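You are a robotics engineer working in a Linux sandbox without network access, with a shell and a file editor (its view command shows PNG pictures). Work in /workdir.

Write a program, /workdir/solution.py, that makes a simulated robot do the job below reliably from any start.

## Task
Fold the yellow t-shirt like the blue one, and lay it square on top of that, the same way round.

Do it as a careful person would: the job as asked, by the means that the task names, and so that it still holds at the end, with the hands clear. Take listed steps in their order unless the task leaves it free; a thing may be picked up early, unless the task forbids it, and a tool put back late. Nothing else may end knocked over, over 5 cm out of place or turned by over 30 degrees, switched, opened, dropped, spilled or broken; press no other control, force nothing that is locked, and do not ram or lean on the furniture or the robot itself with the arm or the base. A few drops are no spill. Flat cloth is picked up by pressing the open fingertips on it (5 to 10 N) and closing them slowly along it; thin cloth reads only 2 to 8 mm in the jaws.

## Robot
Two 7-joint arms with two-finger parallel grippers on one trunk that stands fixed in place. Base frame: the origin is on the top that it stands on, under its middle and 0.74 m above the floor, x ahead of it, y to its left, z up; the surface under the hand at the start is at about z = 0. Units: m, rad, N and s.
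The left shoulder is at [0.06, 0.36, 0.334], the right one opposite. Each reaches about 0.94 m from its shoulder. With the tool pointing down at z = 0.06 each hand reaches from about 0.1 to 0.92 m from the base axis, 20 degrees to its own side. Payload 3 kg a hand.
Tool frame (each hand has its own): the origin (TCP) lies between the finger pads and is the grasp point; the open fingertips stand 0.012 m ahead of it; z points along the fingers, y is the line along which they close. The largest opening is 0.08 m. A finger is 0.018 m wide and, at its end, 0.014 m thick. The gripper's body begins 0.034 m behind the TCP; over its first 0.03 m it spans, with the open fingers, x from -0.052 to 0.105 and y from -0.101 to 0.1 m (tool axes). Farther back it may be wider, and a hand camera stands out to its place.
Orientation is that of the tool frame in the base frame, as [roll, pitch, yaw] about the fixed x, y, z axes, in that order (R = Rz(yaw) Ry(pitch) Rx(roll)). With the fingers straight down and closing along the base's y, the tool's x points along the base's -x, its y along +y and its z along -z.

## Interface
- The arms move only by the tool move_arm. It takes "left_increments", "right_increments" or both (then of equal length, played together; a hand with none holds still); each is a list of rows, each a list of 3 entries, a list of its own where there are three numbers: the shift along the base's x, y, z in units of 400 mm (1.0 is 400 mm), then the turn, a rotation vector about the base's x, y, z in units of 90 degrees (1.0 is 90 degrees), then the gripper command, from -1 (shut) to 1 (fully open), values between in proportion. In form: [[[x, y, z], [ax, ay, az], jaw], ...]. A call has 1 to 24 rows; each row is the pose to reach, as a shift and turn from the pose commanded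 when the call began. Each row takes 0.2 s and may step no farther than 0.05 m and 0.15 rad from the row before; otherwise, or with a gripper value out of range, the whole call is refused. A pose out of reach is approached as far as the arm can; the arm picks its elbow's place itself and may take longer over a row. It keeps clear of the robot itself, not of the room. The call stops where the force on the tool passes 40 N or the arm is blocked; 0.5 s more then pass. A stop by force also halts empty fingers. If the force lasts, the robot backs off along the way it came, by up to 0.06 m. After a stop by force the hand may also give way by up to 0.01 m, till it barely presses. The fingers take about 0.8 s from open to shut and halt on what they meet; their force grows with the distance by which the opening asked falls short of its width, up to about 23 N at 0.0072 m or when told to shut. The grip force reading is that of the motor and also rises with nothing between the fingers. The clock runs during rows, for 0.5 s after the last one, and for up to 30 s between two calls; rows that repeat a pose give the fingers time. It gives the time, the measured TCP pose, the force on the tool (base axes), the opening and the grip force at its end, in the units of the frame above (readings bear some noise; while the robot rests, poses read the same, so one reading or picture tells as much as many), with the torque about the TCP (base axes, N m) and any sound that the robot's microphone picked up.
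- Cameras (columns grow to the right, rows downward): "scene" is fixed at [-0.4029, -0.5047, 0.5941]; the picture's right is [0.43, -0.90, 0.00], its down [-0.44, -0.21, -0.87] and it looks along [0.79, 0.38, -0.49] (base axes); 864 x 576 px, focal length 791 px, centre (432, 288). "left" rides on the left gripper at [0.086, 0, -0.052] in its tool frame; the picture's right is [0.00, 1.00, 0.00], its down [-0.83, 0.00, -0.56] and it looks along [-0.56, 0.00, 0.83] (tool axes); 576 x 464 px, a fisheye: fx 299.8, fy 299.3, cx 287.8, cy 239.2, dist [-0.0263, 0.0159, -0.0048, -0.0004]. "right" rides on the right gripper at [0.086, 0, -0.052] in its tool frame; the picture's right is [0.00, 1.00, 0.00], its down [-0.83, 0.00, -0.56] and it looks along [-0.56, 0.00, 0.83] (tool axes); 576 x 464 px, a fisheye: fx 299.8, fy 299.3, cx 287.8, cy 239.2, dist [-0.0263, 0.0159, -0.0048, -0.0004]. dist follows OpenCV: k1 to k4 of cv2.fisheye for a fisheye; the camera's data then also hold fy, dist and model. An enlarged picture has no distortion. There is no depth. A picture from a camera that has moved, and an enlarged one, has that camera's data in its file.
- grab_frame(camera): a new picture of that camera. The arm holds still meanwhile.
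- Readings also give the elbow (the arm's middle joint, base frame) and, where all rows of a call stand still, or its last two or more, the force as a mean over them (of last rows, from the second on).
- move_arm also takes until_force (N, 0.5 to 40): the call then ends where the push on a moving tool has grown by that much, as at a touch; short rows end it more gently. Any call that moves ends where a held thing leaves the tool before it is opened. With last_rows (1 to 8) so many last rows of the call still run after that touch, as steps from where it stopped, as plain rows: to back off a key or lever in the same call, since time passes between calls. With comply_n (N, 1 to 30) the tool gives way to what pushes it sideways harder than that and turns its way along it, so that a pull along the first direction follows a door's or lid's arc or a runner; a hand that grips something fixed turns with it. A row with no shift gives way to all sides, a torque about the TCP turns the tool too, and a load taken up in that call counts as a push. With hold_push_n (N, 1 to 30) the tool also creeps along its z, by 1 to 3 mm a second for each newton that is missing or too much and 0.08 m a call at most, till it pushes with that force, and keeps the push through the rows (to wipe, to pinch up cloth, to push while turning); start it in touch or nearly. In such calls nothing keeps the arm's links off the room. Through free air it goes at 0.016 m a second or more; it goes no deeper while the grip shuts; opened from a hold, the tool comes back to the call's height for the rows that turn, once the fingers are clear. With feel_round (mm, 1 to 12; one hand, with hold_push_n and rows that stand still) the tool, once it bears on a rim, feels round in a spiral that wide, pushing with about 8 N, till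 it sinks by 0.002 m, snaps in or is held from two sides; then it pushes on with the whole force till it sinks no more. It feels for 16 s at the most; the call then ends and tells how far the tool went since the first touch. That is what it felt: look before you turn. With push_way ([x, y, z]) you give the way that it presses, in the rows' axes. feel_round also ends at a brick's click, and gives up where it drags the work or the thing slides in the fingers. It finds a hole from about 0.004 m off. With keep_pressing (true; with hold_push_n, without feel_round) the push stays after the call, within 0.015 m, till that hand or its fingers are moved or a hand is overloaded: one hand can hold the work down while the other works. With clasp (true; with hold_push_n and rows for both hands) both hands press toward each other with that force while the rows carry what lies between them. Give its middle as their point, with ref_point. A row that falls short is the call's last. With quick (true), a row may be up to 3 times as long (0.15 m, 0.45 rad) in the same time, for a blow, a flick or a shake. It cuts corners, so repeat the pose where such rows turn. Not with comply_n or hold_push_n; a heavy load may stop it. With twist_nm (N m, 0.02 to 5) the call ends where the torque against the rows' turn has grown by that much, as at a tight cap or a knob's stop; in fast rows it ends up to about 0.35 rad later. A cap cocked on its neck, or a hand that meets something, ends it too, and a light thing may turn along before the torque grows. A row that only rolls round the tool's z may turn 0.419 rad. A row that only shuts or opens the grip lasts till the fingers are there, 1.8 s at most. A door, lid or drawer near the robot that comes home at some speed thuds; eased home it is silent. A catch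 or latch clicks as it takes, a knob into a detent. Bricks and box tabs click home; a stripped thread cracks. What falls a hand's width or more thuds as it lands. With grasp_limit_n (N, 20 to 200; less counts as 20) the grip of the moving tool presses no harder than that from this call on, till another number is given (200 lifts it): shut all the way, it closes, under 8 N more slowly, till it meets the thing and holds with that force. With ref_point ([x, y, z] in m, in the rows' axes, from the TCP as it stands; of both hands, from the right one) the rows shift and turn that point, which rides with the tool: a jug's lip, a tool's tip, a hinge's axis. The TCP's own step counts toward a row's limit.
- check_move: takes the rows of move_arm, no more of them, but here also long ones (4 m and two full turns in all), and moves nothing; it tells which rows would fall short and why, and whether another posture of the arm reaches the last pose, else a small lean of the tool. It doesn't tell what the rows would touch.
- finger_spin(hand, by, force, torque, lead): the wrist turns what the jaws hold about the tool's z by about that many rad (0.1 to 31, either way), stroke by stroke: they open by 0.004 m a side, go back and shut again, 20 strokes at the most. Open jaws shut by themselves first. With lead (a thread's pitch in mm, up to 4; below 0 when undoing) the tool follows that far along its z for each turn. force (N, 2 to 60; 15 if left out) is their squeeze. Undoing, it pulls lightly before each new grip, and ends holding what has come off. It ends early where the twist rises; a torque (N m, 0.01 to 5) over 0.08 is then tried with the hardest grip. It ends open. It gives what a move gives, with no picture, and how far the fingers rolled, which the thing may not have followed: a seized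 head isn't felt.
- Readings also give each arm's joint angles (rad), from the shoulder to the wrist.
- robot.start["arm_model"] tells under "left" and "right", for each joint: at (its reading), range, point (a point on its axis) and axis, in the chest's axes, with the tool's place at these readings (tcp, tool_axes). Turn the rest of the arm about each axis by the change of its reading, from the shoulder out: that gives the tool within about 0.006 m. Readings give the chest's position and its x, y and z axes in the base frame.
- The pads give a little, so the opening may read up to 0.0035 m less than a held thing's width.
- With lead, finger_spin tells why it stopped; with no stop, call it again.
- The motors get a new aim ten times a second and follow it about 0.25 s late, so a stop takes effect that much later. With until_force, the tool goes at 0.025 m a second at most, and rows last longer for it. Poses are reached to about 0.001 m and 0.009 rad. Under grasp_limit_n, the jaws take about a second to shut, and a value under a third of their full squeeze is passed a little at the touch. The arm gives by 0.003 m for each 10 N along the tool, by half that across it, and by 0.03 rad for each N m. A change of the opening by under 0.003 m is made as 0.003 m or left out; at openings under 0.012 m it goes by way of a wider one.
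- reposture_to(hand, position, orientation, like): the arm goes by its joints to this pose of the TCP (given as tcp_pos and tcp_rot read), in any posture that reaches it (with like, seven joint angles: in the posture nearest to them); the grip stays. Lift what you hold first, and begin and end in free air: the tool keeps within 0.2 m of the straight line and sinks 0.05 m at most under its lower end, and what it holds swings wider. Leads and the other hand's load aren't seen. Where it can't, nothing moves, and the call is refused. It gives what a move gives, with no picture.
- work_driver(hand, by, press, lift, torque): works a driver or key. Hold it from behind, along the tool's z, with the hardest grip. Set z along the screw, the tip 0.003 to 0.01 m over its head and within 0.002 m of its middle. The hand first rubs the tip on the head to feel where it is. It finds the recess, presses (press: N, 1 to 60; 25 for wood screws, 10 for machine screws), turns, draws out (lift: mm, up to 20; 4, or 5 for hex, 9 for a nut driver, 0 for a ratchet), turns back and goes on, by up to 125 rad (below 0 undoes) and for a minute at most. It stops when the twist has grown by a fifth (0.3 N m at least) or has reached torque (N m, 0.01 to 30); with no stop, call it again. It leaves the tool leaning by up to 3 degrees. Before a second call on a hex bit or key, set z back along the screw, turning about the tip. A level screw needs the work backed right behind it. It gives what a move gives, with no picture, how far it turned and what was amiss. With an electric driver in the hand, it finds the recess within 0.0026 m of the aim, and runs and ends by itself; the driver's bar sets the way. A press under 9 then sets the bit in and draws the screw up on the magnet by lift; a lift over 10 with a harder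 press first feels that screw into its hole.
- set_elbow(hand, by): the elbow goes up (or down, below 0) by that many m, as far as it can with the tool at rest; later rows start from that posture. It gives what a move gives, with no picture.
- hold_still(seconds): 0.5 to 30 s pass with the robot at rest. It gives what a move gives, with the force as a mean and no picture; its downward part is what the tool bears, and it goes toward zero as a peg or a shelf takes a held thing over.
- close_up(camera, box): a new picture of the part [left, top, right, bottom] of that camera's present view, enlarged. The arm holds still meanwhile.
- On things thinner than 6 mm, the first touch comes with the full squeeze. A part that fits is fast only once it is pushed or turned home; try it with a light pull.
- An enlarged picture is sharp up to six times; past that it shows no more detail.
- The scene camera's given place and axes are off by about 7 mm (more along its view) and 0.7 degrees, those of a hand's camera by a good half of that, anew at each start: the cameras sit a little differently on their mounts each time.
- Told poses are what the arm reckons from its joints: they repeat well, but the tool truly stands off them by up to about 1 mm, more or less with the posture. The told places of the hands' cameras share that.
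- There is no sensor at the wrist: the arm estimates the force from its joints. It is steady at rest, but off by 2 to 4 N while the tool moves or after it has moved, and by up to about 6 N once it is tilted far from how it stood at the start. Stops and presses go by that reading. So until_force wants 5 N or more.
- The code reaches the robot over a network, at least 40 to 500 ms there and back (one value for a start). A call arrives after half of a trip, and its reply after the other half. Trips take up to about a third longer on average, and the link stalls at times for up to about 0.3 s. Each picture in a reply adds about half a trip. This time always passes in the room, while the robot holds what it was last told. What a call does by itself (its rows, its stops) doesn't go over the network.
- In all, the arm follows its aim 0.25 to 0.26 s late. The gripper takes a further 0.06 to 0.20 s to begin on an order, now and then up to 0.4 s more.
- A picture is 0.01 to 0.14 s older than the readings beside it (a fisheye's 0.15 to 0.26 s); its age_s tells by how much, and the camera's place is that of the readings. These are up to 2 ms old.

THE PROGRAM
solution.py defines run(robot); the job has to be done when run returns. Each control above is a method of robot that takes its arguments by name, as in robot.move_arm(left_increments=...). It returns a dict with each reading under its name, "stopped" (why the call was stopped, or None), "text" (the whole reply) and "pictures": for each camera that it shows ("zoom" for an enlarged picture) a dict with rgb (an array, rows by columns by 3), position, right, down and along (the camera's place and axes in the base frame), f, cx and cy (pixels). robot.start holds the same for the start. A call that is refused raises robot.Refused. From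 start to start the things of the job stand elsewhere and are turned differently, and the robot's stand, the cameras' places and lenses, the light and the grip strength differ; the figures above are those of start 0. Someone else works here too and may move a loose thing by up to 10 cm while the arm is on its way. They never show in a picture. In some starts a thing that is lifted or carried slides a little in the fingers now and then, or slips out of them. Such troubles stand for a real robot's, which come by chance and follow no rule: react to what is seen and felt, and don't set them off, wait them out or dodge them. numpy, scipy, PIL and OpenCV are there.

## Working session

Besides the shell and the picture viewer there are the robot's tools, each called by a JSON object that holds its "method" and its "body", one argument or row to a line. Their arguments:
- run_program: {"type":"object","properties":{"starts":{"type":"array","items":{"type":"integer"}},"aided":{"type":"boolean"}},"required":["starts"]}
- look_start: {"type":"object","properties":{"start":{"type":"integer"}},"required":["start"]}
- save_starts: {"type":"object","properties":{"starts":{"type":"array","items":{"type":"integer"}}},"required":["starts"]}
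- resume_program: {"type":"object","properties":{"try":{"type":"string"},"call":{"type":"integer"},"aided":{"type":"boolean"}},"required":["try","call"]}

Start 0 reads:
time: 0.0
left_tcp_pos: [0.5583, -0.0458, 0.2577]
left_tcp_rot: [3.141, 0.0, -3.138]
left_ft_force: [0.0, 0.0, 0.0]
left_ft_torque: [0.0, 0.0, 0.0]
left_width: 0.08
left_grip_force: 0.0
left_joint angles: [-0.066, 0.51, 0.867, 1.768, -0.438, 1.07, 0.958]
left_elbow: [0.2641, 0.3101, 0.5839]
right_tcp_pos: [0.3411, -0.4838, 0.3447]
right_tcp_rot: [3.14, -0.002, 3.14]
right_ft_force: [0.0, 0.0, 0.0]
right_ft_torque: [0.0, 0.0, 0.0]
right_width: 0.08
right_grip_force: 0.0
right_joint angles: [-0.415, -0.796, -0.002, 2.737, 0.002, 1.203, -0.415]
right_elbow: [-0.094, -0.292, 0.614]
chest position: [-0.0002, 0.0001, 0.3341]
chest axes: [[1.0, 0.0004, 0.0], [-0.0004, 1.0, 0.0], [0.0, 0.0, 1.0]]
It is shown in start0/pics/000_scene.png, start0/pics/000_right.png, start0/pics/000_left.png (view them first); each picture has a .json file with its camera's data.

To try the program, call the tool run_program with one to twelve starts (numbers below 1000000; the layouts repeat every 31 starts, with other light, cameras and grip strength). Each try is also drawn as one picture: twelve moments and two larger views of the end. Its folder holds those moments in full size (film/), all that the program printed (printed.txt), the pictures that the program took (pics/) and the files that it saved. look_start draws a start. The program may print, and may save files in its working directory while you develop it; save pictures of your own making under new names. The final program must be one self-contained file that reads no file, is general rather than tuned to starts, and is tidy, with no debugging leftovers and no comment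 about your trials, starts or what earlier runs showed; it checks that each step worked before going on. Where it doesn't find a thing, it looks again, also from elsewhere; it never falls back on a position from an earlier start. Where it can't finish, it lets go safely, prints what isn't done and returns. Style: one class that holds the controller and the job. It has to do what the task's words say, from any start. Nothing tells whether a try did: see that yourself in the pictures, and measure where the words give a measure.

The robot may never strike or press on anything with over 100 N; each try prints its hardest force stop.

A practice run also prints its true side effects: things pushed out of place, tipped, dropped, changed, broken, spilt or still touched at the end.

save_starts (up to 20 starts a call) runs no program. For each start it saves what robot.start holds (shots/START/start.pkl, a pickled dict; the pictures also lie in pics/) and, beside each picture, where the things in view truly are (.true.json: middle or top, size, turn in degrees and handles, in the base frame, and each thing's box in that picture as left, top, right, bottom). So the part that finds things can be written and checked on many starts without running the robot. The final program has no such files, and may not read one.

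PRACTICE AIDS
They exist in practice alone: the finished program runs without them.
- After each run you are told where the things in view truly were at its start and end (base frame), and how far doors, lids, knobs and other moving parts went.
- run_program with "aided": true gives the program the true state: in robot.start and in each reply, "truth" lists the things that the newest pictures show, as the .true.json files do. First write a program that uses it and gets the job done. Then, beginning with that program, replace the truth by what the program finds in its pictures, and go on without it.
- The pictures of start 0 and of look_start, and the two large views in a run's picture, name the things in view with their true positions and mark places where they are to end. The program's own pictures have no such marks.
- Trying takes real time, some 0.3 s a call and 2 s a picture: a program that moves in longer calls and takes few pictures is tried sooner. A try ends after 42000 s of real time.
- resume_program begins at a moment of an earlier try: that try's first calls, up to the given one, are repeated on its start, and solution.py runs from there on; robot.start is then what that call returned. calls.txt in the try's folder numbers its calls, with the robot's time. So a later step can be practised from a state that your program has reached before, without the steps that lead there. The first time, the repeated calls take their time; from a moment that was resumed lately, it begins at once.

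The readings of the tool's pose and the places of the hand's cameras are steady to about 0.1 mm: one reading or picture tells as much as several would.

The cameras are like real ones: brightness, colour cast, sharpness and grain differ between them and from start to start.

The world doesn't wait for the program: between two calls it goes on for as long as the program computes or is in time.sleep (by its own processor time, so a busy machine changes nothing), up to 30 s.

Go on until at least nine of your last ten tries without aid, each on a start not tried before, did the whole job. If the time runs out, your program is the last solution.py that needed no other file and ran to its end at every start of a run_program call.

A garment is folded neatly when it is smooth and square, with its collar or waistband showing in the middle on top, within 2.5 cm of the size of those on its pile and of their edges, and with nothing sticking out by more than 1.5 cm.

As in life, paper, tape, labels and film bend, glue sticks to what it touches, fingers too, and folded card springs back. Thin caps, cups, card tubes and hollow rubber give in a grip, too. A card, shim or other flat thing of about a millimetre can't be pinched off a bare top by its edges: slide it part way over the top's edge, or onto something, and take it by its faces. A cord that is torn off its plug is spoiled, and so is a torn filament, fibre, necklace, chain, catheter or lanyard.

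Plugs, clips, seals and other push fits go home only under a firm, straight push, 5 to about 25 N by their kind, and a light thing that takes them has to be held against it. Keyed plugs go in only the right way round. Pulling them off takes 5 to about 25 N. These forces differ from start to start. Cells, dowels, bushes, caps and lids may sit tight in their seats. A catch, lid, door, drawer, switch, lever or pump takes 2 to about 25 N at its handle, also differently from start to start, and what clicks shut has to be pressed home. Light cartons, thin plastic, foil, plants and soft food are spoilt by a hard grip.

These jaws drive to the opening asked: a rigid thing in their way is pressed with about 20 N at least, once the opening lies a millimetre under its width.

```bash
cd /workdir; ls -laR . | head -50; for f in start0/pics/*.json; do echo $f; cat $f; echo; done; nproc; free -g; python3 -V
```

```text
.:
total 16
drwxr-xr-x  4 agent agent 4096 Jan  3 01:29 .
drwxr-xr-x 22 root  root  4096 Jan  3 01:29 ..
drwxr-xr-x  2 agent agent 4096 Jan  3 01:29 pics
drwxr-xr-x  3 agent agent 4096 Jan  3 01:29 start0

./pics:
total 8
drwxr-xr-x 2 agent agent 4096 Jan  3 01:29 .
drwxr-xr-x 4 agent agent 4096 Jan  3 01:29 ..

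./start0:
total 12
drwxr-xr-x 3 agent agent 4096 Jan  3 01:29 .
drwxr-xr-x 4 agent agent 4096 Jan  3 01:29 ..
drwxr-xr-x 2 agent agent 4096 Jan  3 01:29 pics

./start0/pics:
total 1252
drwxr-xr-x 2 agent agent   4096 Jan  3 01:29 .
drwxr-xr-x 3 agent agent   4096 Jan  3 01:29 ..
-rw-r--r-- 1 agent agent    274 Jan  1  1970 000_left.json
-rw-r--r-- 1 agent agent 265741 Jan  1  1970 000_left.png
-rw-r--r-- 1 agent agent    271 Jan  1  1970 000_right.json
-rw-r--r-- 1 agent agent 266638 Jan  1  1970 000_right.png
-rw-r--r-- 1 agent agent    199 Jan  1  1970 000_scene.json
-rw-r--r-- 1 agent agent 723740 Jan  1  1970 000_scene.png
start0/pics/000_left.json
{"position": [0.4725, -0.0463, 0.3108], "right": [-0.0031, 1.0, 0.0008], "down": [0.8274, 0.0021, 0.5615], "along": [0.5615, 0.0024, -0.8274], "f": 299.8, "cx": 287.8, "cy": 239.2, "fy": 299.3, "dist": [-0.0263, 0.0159, -0.0048, -0.0004], "model": "fisheye", "age_s": 0.218}
start0/pics/000_right.json
{"position": [0.2545, -0.4851, 0.3976], "right": [0.0015, 1.0, 0.004], "down": [0.828, -0.0034, 0.5607], "along": [0.5607, 0.0024, -0.828], "f": 299.8, "cx": 287.8, "cy": 239.2, "fy": 299.3, "dist": [-0.0263, 0.0159, -0.0048, -0.0004], "model": "fisheye", "age_s": 0.173}
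start0/pics/000_scene.json
{"position": [-0.4029, -0.5047, 0.5941], "right": [0.4292, -0.9032, 0.0], "down": [-0.4392, -0.2087, -0.8738], "along": [0.7892, 0.375, -0.4863], "f": 791.3, "cx": 432.0, "cy": 288.0, "age_s": 0.083}
2
               total        used        free      shared  buff/cache   available
Mem:               3           0           3           0           0           3
Swap:              0           0           0
Python 3.13.15
```

View /workdir/start0/pics/000_scene.png

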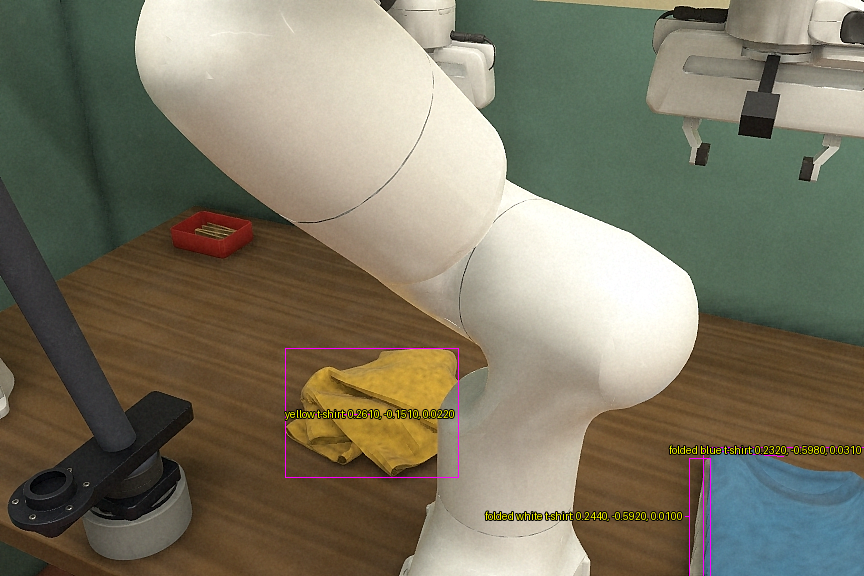

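View /workdir/start0/pics/000_left.png

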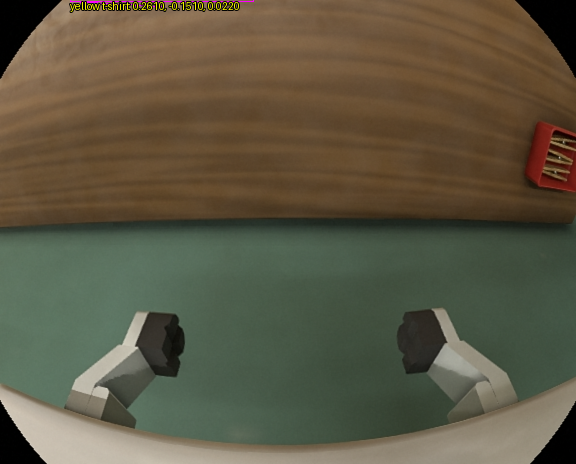

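View /workdir/start0/pics/000_right.png

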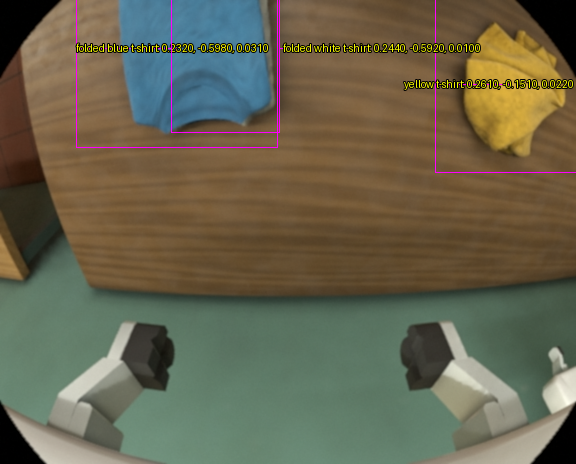

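{"method": "save_starts", "body": {
  "starts": [0,1,2,3,4,5,6,7,8,9,10,11,12,13,14,15,16,17,18,19]
}}

```text
shots/0: start.pkl, pics/000_scene.true.json, pics/000_right.true.json, pics/000_left.true.json
shots/1: start.pkl, pics/000_scene.true.json, pics/000_right.true.json, pics/000_left.true.json
shots/2: start.pkl, pics/000_scene.true.json, pics/000_right.true.json, pics/000_left.true.json
shots/3: start.pkl, pics/000_scene.true.json, pics/000_right.true.json, pics/000_left.true.json
shots/4: start.pkl, pics/000_scene.true.json, pics/000_right.true.json, pics/000_left.true.json
shots/5: start.pkl, pics/000_scene.true.json, pics/000_right.true.json, pics/000_left.true.json
shots/6: start.pkl, pics/000_scene.true.json, pics/000_right.true.json, pics/000_left.true.json
shots/7: start.pkl, pics/000_scene.true.json, pics/000_right.true.json, pics/000_left.true.json
shots/8: start.pkl, pics/000_scene.true.json, pics/000_right.true.json, pics/000_left.true.json
shots/9: start.pkl, pics/000_scene.true.json, pics/000_right.true.json, pics/000_left.true.json
shots/10: start.pkl, pics/000_scene.true.json, pics/000_right.true.json, pics/000_left.true.json
shots/11: start.pkl, pics/000_scene.true.json, pics/000_right.true.json, pics/000_left.true.json
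shots/12: start.pkl, pics/000_scene.true.json, pics/000_right.true.json, pics/000_left.true.json
shots/13: start.pkl, pics/000_scene.true.json, pics/000_right.true.json, pics/000_left.true.json
shots/14: start.pkl, pics/000_scene.true.json, pics/000_right.true.json, pics/000_left.true.json
shots/15: start.pkl, pics/000_scene.true.json, pics/000_right.true.json, pics/000_left.true.json
shots/16: start.pkl, pics/000_scene.true.json, pics/000_right.true.json, pics/000_left.true.json
shots/17: start.pkl, pics/000_scene.true.json, pics/000_right.true.json, pics/000_left.true.json
shots/18: start.pkl, pics/000_scene.true.json, pics/000_right.true.json, pics/000_left.true.json
shots/19: start.pkl, pics/000_scene.true.json, pics/000_right.true.json, pics/000_left.true.json
```

{"method": "look_start", "body": {
  "start": 1
}}

```text
time: 0.0
left_tcp_pos: [0.6205, -0.0131, 0.3286]
left_tcp_rot: [-3.142, 0.0, 3.141]
left_ft_force: [0.0, 0.0, 0.0]
left_ft_torque: [0.0, 0.0, 0.0]
left_width: 0.0801
left_grip_force: 0.0
left_joint angles: [0.511, 0.393, 0.093, 1.541, -0.038, 1.21, 0.609]
left_elbow: [0.2283, 0.257, 0.5942]
right_tcp_pos: [0.3271, -0.4942, 0.3264]
right_tcp_rot: [-3.142, 0.0, 3.141]
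right_ft_force: [0.0, 0.0, 0.0]
right_ft_torque: [0.0, 0.0, 0.0]
right_width: 0.0801
right_grip_force: 0.1
right_joint angles: [-0.164, -0.848, -0.278, 2.793, -0.225, 1.187, -0.265]
right_elbow: [-0.1261, -0.3519, 0.6021]
chest position: [-0.0, 0.0002, 0.3339]
chest axes: [[1.0, 0.0, 0.0], [0.0, 1.0, 0.0], [0.0, 0.0, 1.0]]
pictures: runs/002_start1/pics/000_scene.png, runs/002_start1/pics/000_right.png, runs/002_start1/pics/000_left.png
```

{"method": "save_starts", "body": {
  "starts": [20,21,22,23,24,25,26,27,28,29,30,31,32]
}}

```text
shots/20: start.pkl, pics/000_scene.true.json, pics/000_right.true.json, pics/000_left.true.json
shots/21: start.pkl, pics/000_scene.true.json, pics/000_right.true.json, pics/000_left.true.json
shots/22: start.pkl, pics/000_scene.true.json, pics/000_right.true.json, pics/000_left.true.json
shots/23: start.pkl, pics/000_scene.true.json, pics/000_right.true.json, pics/000_left.true.json
shots/24: start.pkl, pics/000_scene.true.json, pics/000_right.true.json, pics/000_left.true.json
shots/25: start.pkl, pics/000_scene.true.json, pics/000_right.true.json, pics/000_left.true.json
shots/26: start.pkl, pics/000_scene.true.json, pics/000_right.true.json, pics/000_left.true.json
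shots/27: start.pkl, pics/000_scene.true.json, pics/000_right.true.json, pics/000_left.true.json
shots/28: start.pkl, pics/000_scene.true.json, pics/000_right.true.json, pics/000_left.true.json
shots/29: start.pkl, pics/000_scene.true.json, pics/000_right.true.json, pics/000_left.true.json
shots/30: start.pkl, pics/000_scene.true.json, pics/000_right.true.json, pics/000_left.true.json
shots/31: start.pkl, pics/000_scene.true.json, pics/000_right.true.json, pics/000_left.true.json
shots/32: start.pkl, pics/000_scene.true.json, pics/000_right.true.json, pics/000_left.true.json
```

```bash
cd /workdir; ls -R shots/0; cat shots/0/pics/*.true.json; python3 -c "
import pickle
d=pickle.load(open('shots/0/start.pkl','rb'))
for k,v in d.items():
    if k!='pictures': print(k, ':', v)
for k,v in d['pictures'].items():
    print(k,{a:b for a,b in v.items() if a!='rgb'})
"; pip list 2>/dev/null; which gcc g++ cc clang
```

```text
shots/0:
pics
start.pkl

shots/0/pics:
000_left.json
000_left.png
000_left.true.json
000_right.json
000_right.png
000_right.true.json
000_scene.json
000_scene.png
000_scene.true.json
{"time_s": 0.0, "things": [{"name": "yellow t-shirt", "centre": [0.261, -0.151, 0.022], "corners": [[0.161, -0.201, 0.015], [0.293, -0.241, 0.016], [0.353, -0.089, 0.011], [0.173, -0.057, 0.005]], "top_z": 0.065, "own_corners": [[0.22, -0.189, 0.003], [0.263, -0.144, 0.002], [0.311, -0.2, 0.001], [0.184, -0.055, 0.002]], "lies_open": 0.22, "neck": [0.294, -0.104, 0.002], "box": [70, -93, 253, 1]}, {"name": "folded blue t-shirt", "centre": [0.232, -0.598, 0.031], "size": [0.189, 0.229, 0.021], "yaw": -87.0, "tilt": 0, "foot_top_z": [0.021, 0.042]}, {"name": "folded white t-shirt", "centre": [0.244, -0.592, 0.01], "size": [0.189, 0.229, 0.021], "yaw": -89.0, "tilt": 0, "foot_top_z":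 [-0.002, 0.022]}]}{"time_s": 0.0, "things": [{"name": "yellow t-shirt", "centre": [0.261, -0.151, 0.022], "corners": [[0.161, -0.201, 0.015], [0.293, -0.241, 0.016], [0.353, -0.089, 0.011], [0.173, -0.057, 0.005]], "top_z": 0.065, "own_corners": [[0.22, -0.189, 0.003], [0.263, -0.144, 0.002], [0.311, -0.2, 0.001], [0.184, -0.055, 0.002]], "lies_open": 0.22, "neck": [0.294, -0.104, 0.002], "box": [435, -1, 584, 172]}, {"name": "folded blue t-shirt", "centre": [0.232, -0.598, 0.031], "size": [0.189, 0.229, 0.021], "yaw": -87.0, "tilt": 0, "foot_top_z": [0.021, 0.042], "box": [76, -49, 277, 147]}, {"name": "folded white t-shirt", "centre": [0.244, -0.592, 0.01], "size": [0.189, 0.229, 0.021], "yaw": -89.0, "tilt": 0, "foot_top_z": [-0.002, 0.022], "box": [171, -37, 279, 132]}]}{"time_s": 0.0, "things": [{"name": "yellow t-shirt", "centre": [0.261, -0.151, 0.022], "corners": [[0.161, -0.201, 0.015], [0.293, -0.241, 0.016], [0.353, -0.089, 0.011], [0.173, -0.057, 0.005]], "top_z": 0.065, "own_corners": [[0.22, -0.189, 0.003], [0.263, -0.144, 0.002], [0.311, -0.2, 0.001], [0.184, -0.055, 0.002]], "lies_open": 0.22, "neck": [0.294, -0.104, 0.002], "box": [285, 348, 458, 477]}, {"name": "folded blue t-shirt", "centre": [0.232, -0.598, 0.031], "size": [0.189, 0.229, 0.021], "yaw": -87.0, "tilt": 0, "foot_top_z": [0.021, 0.042], "box": [703, 447, 864, 576]}, {"name": "folded white t-shirt", "centre": [0.244, -0.592, 0.01], "size": [0.189, 0.229, 0.021], "yaw": -89.0, "tilt": 0, "foot_top_z": [-0.002, 0.022], "box": [689, 458, 710, 576]}]}stopped : None
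text : time: 0.0
left_tcp_pos: [0.5583, -0.0458, 0.2577]
left_tcp_rot: [3.141, 0.0, -3.138]
left_ft_force: [0.0, 0.0, 0.0]
left_ft_torque: [0.0, 0.0, 0.0]
left_width: 0.08
left_grip_force: 0.0
left_joint angles: [-0.066, 0.51, 0.867, 1.768, -0.438, 1.07, 0.958]
left_elbow: [0.2641, 0.3101, 0.5839]
right_tcp_pos: [0.3411, -0.4838, 0.3447]
right_tcp_rot: [3.14, -0.002, 3.14]
right_ft_force: [0.0, 0.0, 0.0]
right_ft_torque: [0.0, 0.0, 0.0]
right_width: 0.08
right_grip_force: 0.0
right_joint angles: [-0.415, -0.796, -0.002, 2.737, 0.002, 1.203, -0.415]
right_elbow: [-0.094, -0.292, 0.614]
chest position: [-0.0002, 0.0001, 0.3341]
chest axes: [[1.0, 0.0004, 0.0], [-0.0004, 1.0, 0.0], [0.0, 0.0, 1.0]]
time : 0.0
left_tcp_pos : [0.5583, -0.0458, 0.2577]
left_tcp_rot : [3.141, 0.0, -3.138]
left_ft_force : [0.0, 0.0, 0.0]
left_ft_torque : [0.0, 0.0, 0.0]
left_width : 0.08
left_grip_force : 0.0
left_joint angles : [-0.066, 0.51, 0.867, 1.768, -0.438, 1.07, 0.958]
left_elbow : [0.2641, 0.3101, 0.5839]
right_tcp_pos : [0.3411, -0.4838, 0.3447]
right_tcp_rot : [3.14, -0.002, 3.14]
right_ft_force : [0.0, 0.0, 0.0]
right_ft_torque : [0.0, 0.0, 0.0]
right_width : 0.08
right_grip_force : 0.0
right_joint angles : [-0.415, -0.796, -0.002, 2.737, 0.002, 1.203, -0.415]
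right_elbow : [-0.094, -0.292, 0.614]
chest position : [-0.0002, 0.0001, 0.3341]
chest axes : [[1.0, 0.0004, 0.0], [-0.0004, 1.0, 0.0], [0.0, 0.0, 1.0]]
arm_model : {'left': {'at': [-0.06545, 0.50929, 0.86813, 1.76872, -0.43738, 1.06919, 0.95853], 'range': [[-2.86234, 2.86234], [-1.72788, 1.72788], [-2.86234, 2.86234], [0.10472, 3.03687], [-2.86234, 2.86234], [-0.57596, 3.12414], [-3.64774, 2.07694]], 'point': [[0.06, 0.36, 0.0], [0.06, 0.36, 0.0], [0.2137, 0.3701, 0.2759], [0.2643, 0.3103, 0.2499], [0.5077, 0.0259, 0.1309], [0.5077, 0.0259, 0.1309], [0.5584, -0.046, 0.0239]], 'axis': [[0.0, 0.0, -1.0], [-0.0654, 0.9979, 0.0], [-0.4865, -0.0319, -0.8731], [0.6225, 0.6885, -0.372], [-0.5054, 0.7167, 0.4806], [0.817, 0.5766, -0.0006], [0.0004, 0.0005, 1.0]], 'slides': [False, False, False, False, False, False, False], 'tcp': [0.5583, -0.0461, -0.0761], 'tool_axes': [[-1.0, -0.0024, 0.0004], [-0.0024, 1.0, -0.0005], [-0.0004, -0.0005, -1.0]]}, 'right': {'at': [-0.41556, -0.7957, -0.00105, 2.73737, 0.00105, 1.20218, -0.41469], 'range': [[-2.86234, 2.86234], [-1.72788, 1.72788], [-2.86234, 2.86234], [0.10472, 3.03687], [-2.86234, 2.86234], [-0.57596, 3.12414], [-3.64774, 2.07694]], 'point': [[0.06, -0.36, 0.0], [0.06, -0.36, 0.0], [-0.1465, -0.2689, 0.2212], [-0.0938, -0.2923, 0.2801], [0.2609, -0.449, 0.2178], [0.2609, -0.449, 0.2178], [0.3413, -0.4844, 0.1106]], 'axis': [[0.0, 0.0, 1.0], [0.4037, 0.9149, 0.0], [-0.6536, 0.2884, 0.6997], [0.4044, 0.9146, 0.0008], [0.8525, -0.3766, -0.3624], [0.4047, 0.9145, 0.0017], [-0.0014, 0.0025, -1.0]], 'slides': [False, False, False, False, False, False, False], 'tcp': [0.3411, -0.4841, 0.0106], 'tool_axes': [[-1.0, 0.002, 0.0014], [0.002, 1.0, 0.0025], [-0.0014, 0.0025, -1.0]]}}
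scene {'position': array([-0.4029, -0.5047,  0.5941]), 'right': array([ 0.4292, -0.9032,  0.    ]), 'down': array([-0.4392, -0.2087, -0.8738]), 'along': array([ 0.7892,  0.375 , -0.4863]), 'f': 791.3, 'cx': 432.0, 'cy': 288.0, 'age_s': 0.083}
right {'position': array([ 0.2545, -0.4851,  0.3976]), 'right': array([0.0015, 1.    , 0.004 ]), 'down': array([ 0.828 , -0.0034,  0.5607]), 'along': array([ 0.5607,  0.0024, -0.828 ]), 'f': 299.8, 'cx': 287.8, 'cy': 239.2, 'fy': 299.3, 'dist': array([-0.0263,  0.0159, -0.0048, -0.0004]), 'model': 'fisheye', 'age_s': 0.173}
left {'position': array([ 0.4725, -0.0463,  0.3108]), 'right': array([-3.1e-03,  1.0e+00,  8.0e-04]), 'down': array([0.8274, 0.0021, 0.5615]), 'along': array([ 0.5615,  0.0024, -0.8274]), 'f': 299.8, 'cx': 287.8, 'cy': 239.2, 'fy': 299.3, 'dist': array([-0.0263,  0.0159, -0.0048, -0.0004]), 'model': 'fisheye', 'age_s': 0.218}which: no gcc in (/usr/local/sbin:/usr/local/bin:/usr/sbin:/usr/bin:/sbin:/bin)
which: no g++ in (/usr/local/sbin:/usr/local/bin:/usr/sbin:/usr/bin:/sbin:/bin)
which: no cc in (/usr/local/sbin:/usr/local/bin:/usr/sbin:/usr/bin:/sbin:/bin)
which: no clang in (/usr/local/sbin:/usr/local/bin:/usr/sbin:/usr/bin:/sbin:/bin)
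```

```bash
cd /workdir; python3 -c "
import json,pickle,glob
import numpy as np
for s in range(33):
    T={}
    for f in glob.glob(f'shots/{s}/pics/*.true.json'):
        for t in json.load(open(f))['things']: T[t['name']]=t
    d=pickle.load(open(f'shots/{s}/start.pkl','rb'))
    print(s,'L',d['left_tcp_pos'],'R',d['right_tcp_pos'], 'cam',d['pictures']['scene']['position'])
    for n,t in T.items():
        t={k:v for k,v in t.items() if k not in('box','name','corners','tilt')}
        print('   ',n,t)
"; python3 -c "
import sys,pkgutil
print([m.name for m in pkgutil.iter_modules() if m.name not in sys.stdlib_module_names])
import numpy,scipy,cv2,PIL
print(numpy.__version__,scipy.__version__,cv2.__version__,PIL.__version__)"
```

```text
0 L [0.5583, -0.0458, 0.2577] R [0.3411, -0.4838, 0.3447] cam [-0.4029 -0.5047  0.5941]
    yellow t-shirt {'centre': [0.261, -0.151, 0.022], 'top_z': 0.065, 'own_corners': [[0.22, -0.189, 0.003], [0.263, -0.144, 0.002], [0.311, -0.2, 0.001], [0.184, -0.055, 0.002]], 'lies_open': 0.22, 'neck': [0.294, -0.104, 0.002]}
    folded blue t-shirt {'centre': [0.232, -0.598, 0.031], 'size': [0.189, 0.229, 0.021], 'yaw': -87.0, 'foot_top_z': [0.021, 0.042]}
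    folded white t-shirt {'centre': [0.244, -0.592, 0.01], 'size': [0.189, 0.229, 0.021], 'yaw': -89.0, 'foot_top_z': [-0.002, 0.022]}
1 L [0.6205, -0.0131, 0.3286] R [0.3271, -0.4942, 0.3264] cam [ 0.9593 -0.438   0.7243]
    yellow t-shirt {'centre': [0.253, -0.124, 0.022], 'top_z': 0.065, 'own_corners': [[0.307, -0.11, 0.003], [0.248, -0.129, 0.002], [0.233, -0.057, 0.001], [0.275, -0.245, 0.002]], 'lies_open': 0.22, 'neck': [0.202, -0.149, 0.002]}
2 L [0.6143, 0.1287, 0.3076] R [0.562, -0.3624, 0.3351] cam [ 0.827  -0.0667  0.867 ]
    yellow t-shirt {'centre': [0.248, -0.088, 0.022], 'top_z': 0.065, 'own_corners': [[0.303, -0.08, 0.003], [0.243, -0.092, 0.002], [0.234, -0.019, 0.001], [0.258, -0.21, 0.002]], 'lies_open': 0.22, 'neck': [0.194, -0.108, 0.002]}
3 L [0.6323, -0.0393, 0.2851] R [0.4341, -0.5412, 0.3364] cam [ 0.896  -0.3102  0.838 ]
    yellow t-shirt {'centre': [0.235, -0.148, 0.022], 'top_z': 0.065, 'own_corners': [[0.278, -0.113, 0.003], [0.232, -0.155, 0.002], [0.188, -0.097, 0.001], [0.306, -0.249, 0.002]], 'lies_open': 0.22, 'neck': [0.199, -0.194, 0.002]}
    folded blue t-shirt {'centre': [0.332, 0.112, 0.031], 'size': [0.189, 0.229, 0.021], 'yaw': 86.0, 'foot_top_z': [0.021, 0.042]}
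    folded white t-shirt {'centre': [0.323, 0.113, 0.01], 'size': [0.189, 0.229, 0.021], 'yaw': 83.0, 'foot_top_z': [-0.002, 0.022]}
4 L [0.6276, 0.0856, 0.3001] R [0.5115, -0.3816, 0.3407] cam [ 1.0368 -0.2827  0.6181]
    yellow t-shirt {'centre': [0.211, -0.086, 0.022], 'top_z': 0.065, 'own_corners': [[0.266, -0.081, 0.003], [0.205, -0.09, 0.002], [0.201, -0.016, 0.001], [0.213, -0.209, 0.001]], 'lies_open': 0.22, 'neck': [0.156, -0.103, 0.002]}
5 L [0.6348, 0.1014, 0.2715] R [0.4967, -0.3861, 0.3494] cam [ 1.3036 -0.1696  0.8789]
    yellow t-shirt {'centre': [0.292, -0.061, 0.022], 'top_z': 0.065, 'own_corners': [[0.336, -0.028, 0.003], [0.289, -0.068, 0.002], [0.246, -0.008, 0.001], [0.36, -0.164, 0.002]], 'lies_open': 0.22, 'neck': [0.255, -0.106, 0.002]}
    folded blue t-shirt {'centre': [0.314, 0.233, 0.031], 'size': [0.189, 0.229, 0.021], 'yaw': 82.0, 'foot_top_z': [0.021, 0.042]}
    folded white t-shirt {'centre': [0.304, 0.237, 0.01], 'size': [0.189, 0.229, 0.021], 'yaw': 79.0, 'foot_top_z': [-0.002, 0.022]}
6 L [0.4316, 0.5351, 0.3626] R [0.4846, 0.0108, 0.2878] cam [0.0496 0.8979 0.7078]
    yellow t-shirt {'centre': [0.17, 0.088, 0.022], 'top_z': 0.065, 'own_corners': [[0.12, 0.064, 0.003], [0.174, 0.094, 0.002], [0.203, 0.026, 0.001], [0.124, 0.202, 0.002]], 'lies_open': 0.22, 'neck': [0.215, 0.124, 0.002]}
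    wooden peg {'centre': [0.563, 0.64, 0.012], 'size': [0.072, 0.016, 0.016], 'yaw': -92.0, 'foot_top_z': [0.004, 0.02]}
    peg tin {'centre': [0.54, 0.64, 0.018], 'size': [0.11, 0.085, 0.035], 'yaw': -90.0, 'foot_top_z': [0.0, 0.035]}
    folded blue t-shirt {'centre': [0.207, -0.14, 0.031], 'size': [0.189, 0.229, 0.021], 'yaw': -55.0, 'foot_top_z': [0.021, 0.042]}
    folded white t-shirt {'centre': [0.212, -0.135, 0.01], 'size': [0.189, 0.229, 0.021], 'yaw': -58.0, 'foot_top_z': [-0.002, 0.022]}
7 L [0.5564, 0.0632, 0.2721] R [0.4389, -0.3406, 0.28] cam [ 0.9292 -0.3475  0.6009]
    yellow t-shirt {'centre': [0.241, -0.138, 0.022], 'top_z': 0.065, 'own_corners': [[0.287, -0.107, 0.003], [0.238, -0.145, 0.002], [0.198, -0.082, 0.001], [0.303, -0.245, 0.002]], 'lies_open': 0.22, 'neck': [0.201, -0.18, 0.002]}
    folded blue t-shirt {'centre': [0.33, 0.235, 0.031], 'size': [0.189, 0.229, 0.021], 'yaw': 95.0, 'foot_top_z': [0.021, 0.042]}
    folded white t-shirt {'centre': [0.318, 0.228, 0.01], 'size': [0.189, 0.229, 0.021], 'yaw': 93.0, 'foot_top_z': [-0.002, 0.022]}
8 L [0.6009, -0.0012, 0.3199] R [0.4096, -0.4613, 0.3401] cam [ 0.9236 -0.2343  0.7595]
    yellow t-shirt {'centre': [0.235, -0.119, 0.022], 'top_z': 0.065, 'own_corners': [[0.289, -0.106, 0.003], [0.23, -0.124, 0.002], [0.215, -0.052, 0.001], [0.256, -0.24, 0.001]], 'lies_open': 0.22, 'neck': [0.183, -0.144, 0.002]}
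9 L [0.5976, 0.0355, 0.2818] R [0.4146, -0.3329, 0.3176] cam [ 0.8012 -0.5132  0.7033]
    yellow t-shirt {'centre': [0.228, -0.099, 0.022], 'top_z': 0.065, 'own_corners': [[0.277, -0.073, 0.003], [0.224, -0.105, 0.002], [0.192, -0.038, 0.001], [0.277, -0.212, 0.002]], 'lies_open': 0.22, 'neck': [0.184, -0.136, 0.002]}
    folded blue t-shirt {'centre': [0.356, 0.288, 0.031], 'size': [0.189, 0.229, 0.021], 'yaw': 97.0, 'foot_top_z': [0.021, 0.042]}
    folded white t-shirt {'centre': [0.344, 0.278, 0.01], 'size': [0.189, 0.229, 0.021], 'yaw': 95.0, 'foot_top_z': [-0.002, 0.022]}
10 L [0.5837, -0.0296, 0.2727] R [0.3505, -0.4118, 0.3221] cam [ 0.2118 -0.857   0.696 ]
    yellow t-shirt {'centre': [0.23, -0.141, 0.022], 'top_z': 0.065, 'own_corners': [[0.183, -0.17, 0.003], [0.233, -0.135, 0.002], [0.27, -0.198, 0.001], [0.172, -0.032, 0.002]], 'lies_open': 0.22, 'neck': [0.271, -0.1, 0.002]}
    folded blue t-shirt {'centre': [0.155, -0.588, 0.031], 'size': [0.189, 0.229, 0.021], 'yaw': -90.0, 'foot_top_z': [0.021, 0.042]}
    folded white t-shirt {'centre': [0.165, -0.585, 0.01], 'size': [0.189, 0.229, 0.021], 'yaw': -92.0, 'foot_top_z': [-0.002, 0.022]}
11 L [0.5556, -0.0683, 0.2881] R [0.4257, -0.4783, 0.2603] cam [0.3535 0.451  0.6337]
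    yellow t-shirt {'centre': [0.149, -0.141, 0.022], 'top_z': 0.065, 'own_corners': [[0.098, -0.163, 0.003], [0.154, -0.136, 0.002], [0.18, -0.204, 0.001], [0.109, -0.025, 0.002]], 'lies_open': 0.22, 'neck': [0.196, -0.108, 0.002]}
    folded blue t-shirt {'centre': [0.305, -0.464, 0.031], 'size': [0.189, 0.229, 0.021], 'yaw': -122.0, 'foot_top_z': [0.021, 0.042]}
    folded white t-shirt {'centre': [0.313, -0.461, 0.01], 'size': [0.189, 0.229, 0.021], 'yaw': -124.0, 'foot_top_z': [-0.002, 0.022]}
12 L [0.5534, -0.0703, 0.3228] R [0.3963, -0.4109, 0.3176] cam [0.3357 0.4935 0.5783]
    yellow t-shirt {'centre': [0.18, -0.157, 0.022], 'top_z': 0.065, 'own_corners': [[0.124, -0.16, 0.003], [0.186, -0.153, 0.002], [0.188, -0.227, 0.001], [0.181, -0.034, 0.002]], 'lies_open': 0.22, 'neck': [0.235, -0.141, 0.002]}
    folded blue t-shirt {'centre': [0.317, -0.504, 0.031], 'size': [0.189, 0.229, 0.021], 'yaw': -59.0, 'foot_top_z': [0.021, 0.042]}
    folded white t-shirt {'centre': [0.323, -0.499, 0.01], 'size': [0.189, 0.229, 0.021], 'yaw': -62.0, 'foot_top_z': [-0.002, 0.022]}
13 L [0.5208, 0.3531, 0.3257] R [0.5489, -0.1073, 0.31] cam [0.2568 0.6193 0.8723]
    yellow t-shirt {'centre': [0.222, 0.056, 0.022], 'top_z': 0.065, 'own_corners': [[0.185, 0.015, 0.003], [0.223, 0.063, 0.002], [0.277, 0.013, 0.001], [0.135, 0.143, 0.001]], 'lies_open': 0.22, 'neck': [0.249, 0.107, 0.002]}
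    wooden peg {'centre': [0.563, 0.54, 0.012], 'size': [0.072, 0.016, 0.016], 'yaw': -92.0, 'foot_top_z': [0.004, 0.02]}
    peg tin {'centre': [0.54, 0.54, 0.018], 'size': [0.11, 0.085, 0.035], 'yaw': -90.0, 'foot_top_z': [0.0, 0.035]}
    folded blue t-shirt {'centre': [0.301, -0.221, 0.031], 'size': [0.189, 0.229, 0.021], 'yaw': -98.0, 'foot_top_z': [0.021, 0.042]}
    folded white t-shirt {'centre': [0.311, -0.224, 0.01], 'size': [0.189, 0.229, 0.021], 'yaw': -101.0, 'foot_top_z': [-0.002, 0.022]}
14 L [0.3266, 0.4833, 0.3239] R [0.5337, 0.0997, 0.3023] cam [0.0187 0.7606 0.8018]
    yellow t-shirt {'centre': [0.194, 0.1, 0.022], 'top_z': 0.065, 'own_corners': [[0.144, 0.076, 0.003], [0.198, 0.106, 0.002], [0.228, 0.039, 0.001], [0.148, 0.214, 0.002]], 'lies_open': 0.22, 'neck': [0.239, 0.136, 0.002]}
    wooden peg {'centre': [0.563, 0.64, 0.012], 'size': [0.072, 0.016, 0.016], 'yaw': -92.0, 'foot_top_z': [0.004, 0.02]}
    peg tin {'centre': [0.54, 0.64, 0.018], 'size': [0.11, 0.085, 0.035], 'yaw': -90.0, 'foot_top_z': [0.0, 0.035]}
15 L [0.5472, 0.0269, 0.3252] R [0.488, -0.4612, 0.278] cam [ 0.9839 -0.7606  0.9665]
    yellow t-shirt {'centre': [0.256, -0.048, 0.022], 'top_z': 0.065, 'own_corners': [[0.302, -0.018, 0.003], [0.253, -0.054, 0.002], [0.214, 0.008, 0.001], [0.316, -0.155, 0.002]], 'lies_open': 0.22, 'neck': [0.216, -0.09, 0.002]}
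    folded blue t-shirt {'centre': [0.295, 0.213, 0.031], 'size': [0.189, 0.229, 0.021], 'yaw': 70.0, 'foot_top_z': [0.021, 0.042]}
    folded white t-shirt {'centre': [0.285, 0.21, 0.01], 'size': [0.189, 0.229, 0.021], 'yaw': 68.0, 'foot_top_z': [-0.002, 0.022]}
16 L [0.5576, 0.0507, 0.2726] R [0.5464, -0.3876, 0.2761] cam [ 0.888  -0.2094  0.7205]
    yellow t-shirt {'centre': [0.239, -0.121, 0.022], 'top_z': 0.065, 'own_corners': [[0.293, -0.107, 0.003], [0.234, -0.126, 0.002], [0.218, -0.054, 0.001], [0.261, -0.242, 0.002]], 'lies_open': 0.22, 'neck': [0.188, -0.147, 0.002]}
    folded blue t-shirt {'centre': [0.318, 0.323, 0.031], 'size': [0.189, 0.229, 0.021], 'yaw': 90.0, 'foot_top_z': [0.021, 0.042]}
    folded white t-shirt {'centre': [0.308, 0.321, 0.01], 'size': [0.189, 0.229, 0.021], 'yaw': 87.0, 'foot_top_z': [-0.002, 0.022]}
17 L [0.5921, 0.1251, 0.2768] R [0.5017, -0.4468, 0.2802] cam [ 1.2022 -0.1623  1.0009]
    yellow t-shirt {'centre': [0.283, -0.086, 0.022], 'top_z': 0.065, 'own_corners': [[0.33, -0.056, 0.003], [0.28, -0.092, 0.002], [0.242, -0.029, 0.001], [0.342, -0.194, 0.002]], 'lies_open': 0.22, 'neck': [0.242, -0.127, 0.002]}
    folded blue t-shirt {'centre': [0.31, 0.314, 0.031], 'size': [0.189, 0.229, 0.021], 'yaw': 100.0, 'foot_top_z': [0.021, 0.042]}
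    folded white t-shirt {'centre': [0.3, 0.302, 0.01], 'size': [0.189, 0.229, 0.021], 'yaw': 98.0, 'foot_top_z': [-0.002, 0.022]}
18 L [0.6242, -0.0746, 0.2702] R [0.3926, -0.4435, 0.2535] cam [ 0.0641 -0.6877  0.8213]
    yellow t-shirt {'centre': [0.277, -0.188, 0.022], 'top_z': 0.065, 'own_corners': [[0.332, -0.188, 0.003], [0.271, -0.192, 0.002], [0.272, -0.118, 0.001], [0.269, -0.311, 0.002]], 'lies_open': 0.22, 'neck': [0.22, -0.201, 0.002]}
19 L [0.4388, 0.544, 0.3619] R [0.5336, 0.0061, 0.3559] cam [-0.4011  0.4142  0.7445]
    yellow t-shirt {'centre': [0.187, 0.121, 0.022], 'top_z': 0.065, 'own_corners': [[0.133, 0.111, 0.003], [0.193, 0.125, 0.002], [0.204, 0.053, 0.001], [0.173, 0.243, 0.002]], 'lies_open': 0.22, 'neck': [0.24, 0.143, 0.002]}
    wooden peg {'centre': [0.513, 0.69, 0.012], 'size': [0.072, 0.016, 0.016], 'yaw': -92.0, 'foot_top_z': [0.004, 0.02]}
    peg tin {'centre': [0.49, 0.69, 0.018], 'size': [0.11, 0.085, 0.035], 'yaw': -90.0, 'foot_top_z': [0.0, 0.035]}
20 L [0.579, 0.0066, 0.2961] R [0.4871, -0.4625, 0.2738] cam [0.4119 0.5094 0.6035]
    yellow t-shirt {'centre': [0.177, -0.062, 0.022], 'top_z': 0.065, 'own_corners': [[0.139, -0.102, 0.003], [0.179, -0.055, 0.002], [0.231, -0.107, 0.001], [0.094, 0.029, 0.002]], 'lies_open': 0.21, 'neck': [0.207, -0.012, 0.002]}
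    folded blue t-shirt {'centre': [0.255, -0.501, 0.031], 'size': [0.189, 0.229, 0.021], 'yaw': -73.0, 'foot_top_z': [0.021, 0.042]}
    folded white t-shirt {'centre': [0.264, -0.49, 0.01], 'size': [0.189, 0.229, 0.021], 'yaw': -76.0, 'foot_top_z': [-0.002, 0.022]}
21 L [0.5635, -0.0577, 0.3328] R [0.3284, -0.3987, 0.311] cam [ 0.9304 -0.4739  0.5907]
    yellow t-shirt {'centre': [0.23, -0.145, 0.022], 'top_z': 0.065, 'own_corners': [[0.278, -0.117, 0.003], [0.227, -0.151, 0.002], [0.191, -0.087, 0.001], [0.285, -0.255, 0.002]], 'lies_open': 0.22, 'neck': [0.188, -0.184, 0.002]}
22 L [0.4855, -0.0124, 0.3277] R [0.3956, -0.5308, 0.3064] cam [ 0.8489 -0.2365  0.7513]
    yellow t-shirt {'centre': [0.263, -0.119, 0.022], 'top_z': 0.065, 'own_corners': [[0.316, -0.102, 0.003], [0.258, -0.124, 0.002], [0.239, -0.053, 0.001], [0.291, -0.238, 0.002]], 'lies_open': 0.22, 'neck': [0.212, -0.147, 0.002]}
    folded blue t-shirt {'centre': [0.276, 0.227, 0.031], 'size': [0.189, 0.229, 0.021], 'yaw': 84.0, 'foot_top_z': [0.021, 0.042]}
23 L [0.5572, -0.0955, 0.2992] R [0.354, -0.5059, 0.2894] cam [ 0.9056 -0.3828  0.7264]
    yellow t-shirt {'centre': [0.287, -0.172, 0.022], 'top_z': 0.065, 'own_corners': [[0.342, -0.163, 0.003], [0.282, -0.176, 0.002], [0.272, -0.103, 0.001], [0.298, -0.294, 0.002]], 'lies_open': 0.22, 'neck': [0.233, -0.193, 0.002]}
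24 L [0.6689, 0.1513, 0.3213] R [0.4866, -0.347, 0.3389] cam [ 1.0345 -0.3606  0.6553]
    yellow t-shirt {'centre': [0.208, -0.097, 0.022], 'top_z': 0.065, 'own_corners': [[0.245, -0.056, 0.003], [0.207, -0.104, 0.002], [0.153, -0.054, 0.001], [0.295, -0.185, 0.002]], 'lies_open': 0.21, 'neck': [0.181, -0.148, 0.002]}
25 L [0.6057, -0.1172, 0.2615] R [0.3514, -0.4667, 0.3103] cam [ 1.0032 -0.4129  0.6181]
    yellow t-shirt {'centre': [0.257, -0.19, 0.022], 'top_z': 0.065, 'own_corners': [[0.31, -0.172, 0.003], [0.253, -0.195, 0.002], [0.232, -0.124, 0.001], [0.288, -0.309, 0.002]], 'lies_open': 0.22, 'neck': [0.208, -0.219, 0.002]}
26 L [0.5313, 0.3, 0.352] R [0.4597, -0.1529, 0.3123] cam [0.3174 0.7838 0.645 ]
    yellow t-shirt {'centre': [0.204, 0.033, 0.022], 'top_z': 0.065, 'own_corners': [[0.149, 0.028, 0.003], [0.21, 0.037, 0.002], [0.214, -0.037, 0.001], [0.202, 0.156, 0.002]], 'lies_open': 0.22, 'neck': [0.259, 0.05, 0.002]}
    folded blue t-shirt {'centre': [0.314, -0.33, 0.031], 'size': [0.189, 0.229, 0.021], 'yaw': -73.0, 'foot_top_z': [0.021, 0.042]}
    folded white t-shirt {'centre': [0.324, -0.319, 0.01], 'size': [0.189, 0.229, 0.021], 'yaw': -76.0, 'foot_top_z': [-0.002, 0.022]}
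    wooden peg {'centre': [0.54, 0.54, 0.012], 'size': [0.072, 0.016, 0.016], 'yaw': 88.0, 'foot_top_z': [0.004, 0.02]}
    peg tin {'centre': [0.54, 0.54, 0.018], 'size': [0.11, 0.085, 0.035], 'yaw': -90.0, 'foot_top_z': [0.0, 0.035]}
27 L [0.5501, -0.0996, 0.2852] R [0.3521, -0.4228, 0.3254] cam [ 0.6483 -0.5906  0.7975]
    yellow t-shirt {'centre': [0.232, -0.112, 0.022], 'top_z': 0.065, 'own_corners': [[0.279, -0.082, 0.003], [0.229, -0.118, 0.002], [0.191, -0.055, 0.001], [0.291, -0.22, 0.002]], 'lies_open': 0.22, 'neck': [0.191, -0.153, 0.002]}
28 L [0.4845, -0.0161, 0.3071] R [0.3646, -0.4866, 0.2683] cam [0.2251 0.4493 0.5874]
    yellow t-shirt {'centre': [0.198, -0.153, 0.022], 'top_z': 0.065, 'own_corners': [[0.143, -0.161, 0.003], [0.203, -0.149, 0.002], [0.212, -0.222, 0.001], [0.188, -0.031, 0.002]], 'lies_open': 0.22, 'neck': [0.252, -0.133, 0.002]}
    folded blue t-shirt {'centre': [0.287, -0.544, 0.031], 'size': [0.189, 0.229, 0.021], 'yaw': -105.0, 'foot_top_z': [0.021, 0.042]}
    folded white t-shirt {'centre': [0.296, -0.544, 0.01], 'size': [0.189, 0.229, 0.021], 'yaw': -107.0, 'foot_top_z': [-0.002, 0.022]}
29 L [0.591, -0.0264, 0.255] R [0.3612, -0.4155, 0.2805] cam [ 0.7678 -0.6398  0.7021]
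    yellow t-shirt {'centre': [0.227, -0.143, 0.022], 'top_z': 0.065, 'own_corners': [[0.281, -0.128, 0.003], [0.222, -0.148, 0.002], [0.205, -0.076, 0.001], [0.25, -0.263, 0.002]], 'lies_open': 0.22, 'neck': [0.176, -0.169, 0.002]}
    folded blue t-shirt {'centre': [0.227, 0.073, 0.031], 'size': [0.189, 0.229, 0.021], 'yaw': 58.0, 'foot_top_z': [0.021, 0.042]}
30 L [0.6158, 0.0932, 0.2847] R [0.5308, -0.4544, 0.299] cam [ 1.0507 -0.1129  0.6335]
    yellow t-shirt {'centre': [0.255, -0.028, 0.022], 'top_z': 0.065, 'own_corners': [[0.31, -0.016, 0.003], [0.25, -0.032, 0.002], [0.237, 0.04, 0.001], [0.274, -0.149, 0.002]], 'lies_open': 0.22, 'neck': [0.203, -0.052, 0.002]}
    folded blue t-shirt {'centre': [0.35, 0.296, 0.031], 'size': [0.189, 0.229, 0.021], 'yaw': 100.0, 'foot_top_z': [0.021, 0.042]}
    folded white t-shirt {'centre': [0.339, 0.284, 0.01], 'size': [0.189, 0.229, 0.021], 'yaw': 98.0, 'foot_top_z': [-0.002, 0.022]}
31 L [0.4841, -0.0282, 0.3424] R [0.3875, -0.4171, 0.3613] cam [-0.4038 -0.2846  0.6421]
    yellow t-shirt {'centre': [0.261, -0.151, 0.022], 'top_z': 0.065, 'own_corners': [[0.22, -0.189, 0.003], [0.263, -0.144, 0.002], [0.311, -0.2, 0.001], [0.184, -0.055, 0.002]], 'lies_open': 0.22, 'neck': [0.294, -0.104, 0.002]}
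    folded blue t-shirt {'centre': [0.232, -0.598, 0.031], 'size': [0.189, 0.229, 0.021], 'yaw': -87.0, 'foot_top_z': [0.021, 0.042]}
    folded white t-shirt {'centre': [0.244, -0.592, 0.01], 'size': [0.189, 0.229, 0.021], 'yaw': -89.0, 'foot_top_z': [-0.002, 0.022]}
32 L [0.5805, -0.0266, 0.2771] R [0.3904, -0.5513, 0.2965] cam [ 0.9238 -0.2441  0.7533]
    yellow t-shirt {'centre': [0.253, -0.124, 0.022], 'top_z': 0.065, 'own_corners': [[0.307, -0.11, 0.003], [0.248, -0.129, 0.002], [0.233, -0.057, 0.001], [0.275, -0.245, 0.002]], 'lies_open': 0.22, 'neck': [0.202, -0.149, 0.002]}
    folded blue t-shirt {'centre': [0.269, 0.131, 0.031], 'size': [0.189, 0.229, 0.021], 'yaw': 98.0, 'foot_top_z': [0.021, 0.042]}
    folded white t-shirt {'centre': [0.257, 0.121, 0.01], 'size': [0.189, 0.229, 0.021], 'yaw': 96.0, 'foot_top_z': [-0.002, 0.022]}
['cv2', 'robot_link', '__hello__', '__phello__', '_sysconfigdata__linux_x86_64-linux-gnu', 'test', '_ctypes_test', '_testbuffer', '_testcapi', '_testclinic', '_testclinic_limited', '_testexternalinspection', '_testimportmultiple', '_testinternalcapi', '_testlimitedcapi', '_testmultiphase', '_testsinglephase', '_xxtestfuzz', 'xxlimited', 'xxlimited_35', 'xxsubtype', 'OpenGL', 'PIL', 'absl', 'etils', 'fsspec', 'glfw', 'importlib_resources', 'mujoco', 'numpy', 'scipy', 'typing_extensions', 'zipp']
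2.3.5 1.16.1 4.12.0 12.3.0
```

```bash
cd /workdir; mkdir -p tmp; python3 -c "
import cv2, numpy as np
for g,(a,b) in enumerate([(0,16),(16,32)]):
    ims=[]
    for s in range(a,b):
        im=cv2.resize(cv2.imread(f'shots/{s}/pics/000_scene.png'),(432,288),interpolation=cv2.INTER_AREA)
        cv2.putText(im,str(s),(5,25),0,0.9,(0,0,255),2); ims.append(im)
    cv2.imwrite(f'tmp/scenes{g}.png',np.vstack([np.hstack(ims[i:i+4]) for i in range(0,16,4)]))
    ims=[]
    for s in range(a,b):
        im=cv2.resize(cv2.imread(f'shots/{s}/pics/000_right.png'),(432,348),interpolation=cv2.INTER_AREA)
        cv2.putText(im,str(s),(5,25),0,0.9,(0,0,255),2); ims.append(im)
    cv2.imwrite(f'tmp/rights{g}.png',np.vstack([np.hstack(ims[i:i+4]) for i in range(0,16,4)]))
"
```

```text
(no output)
```

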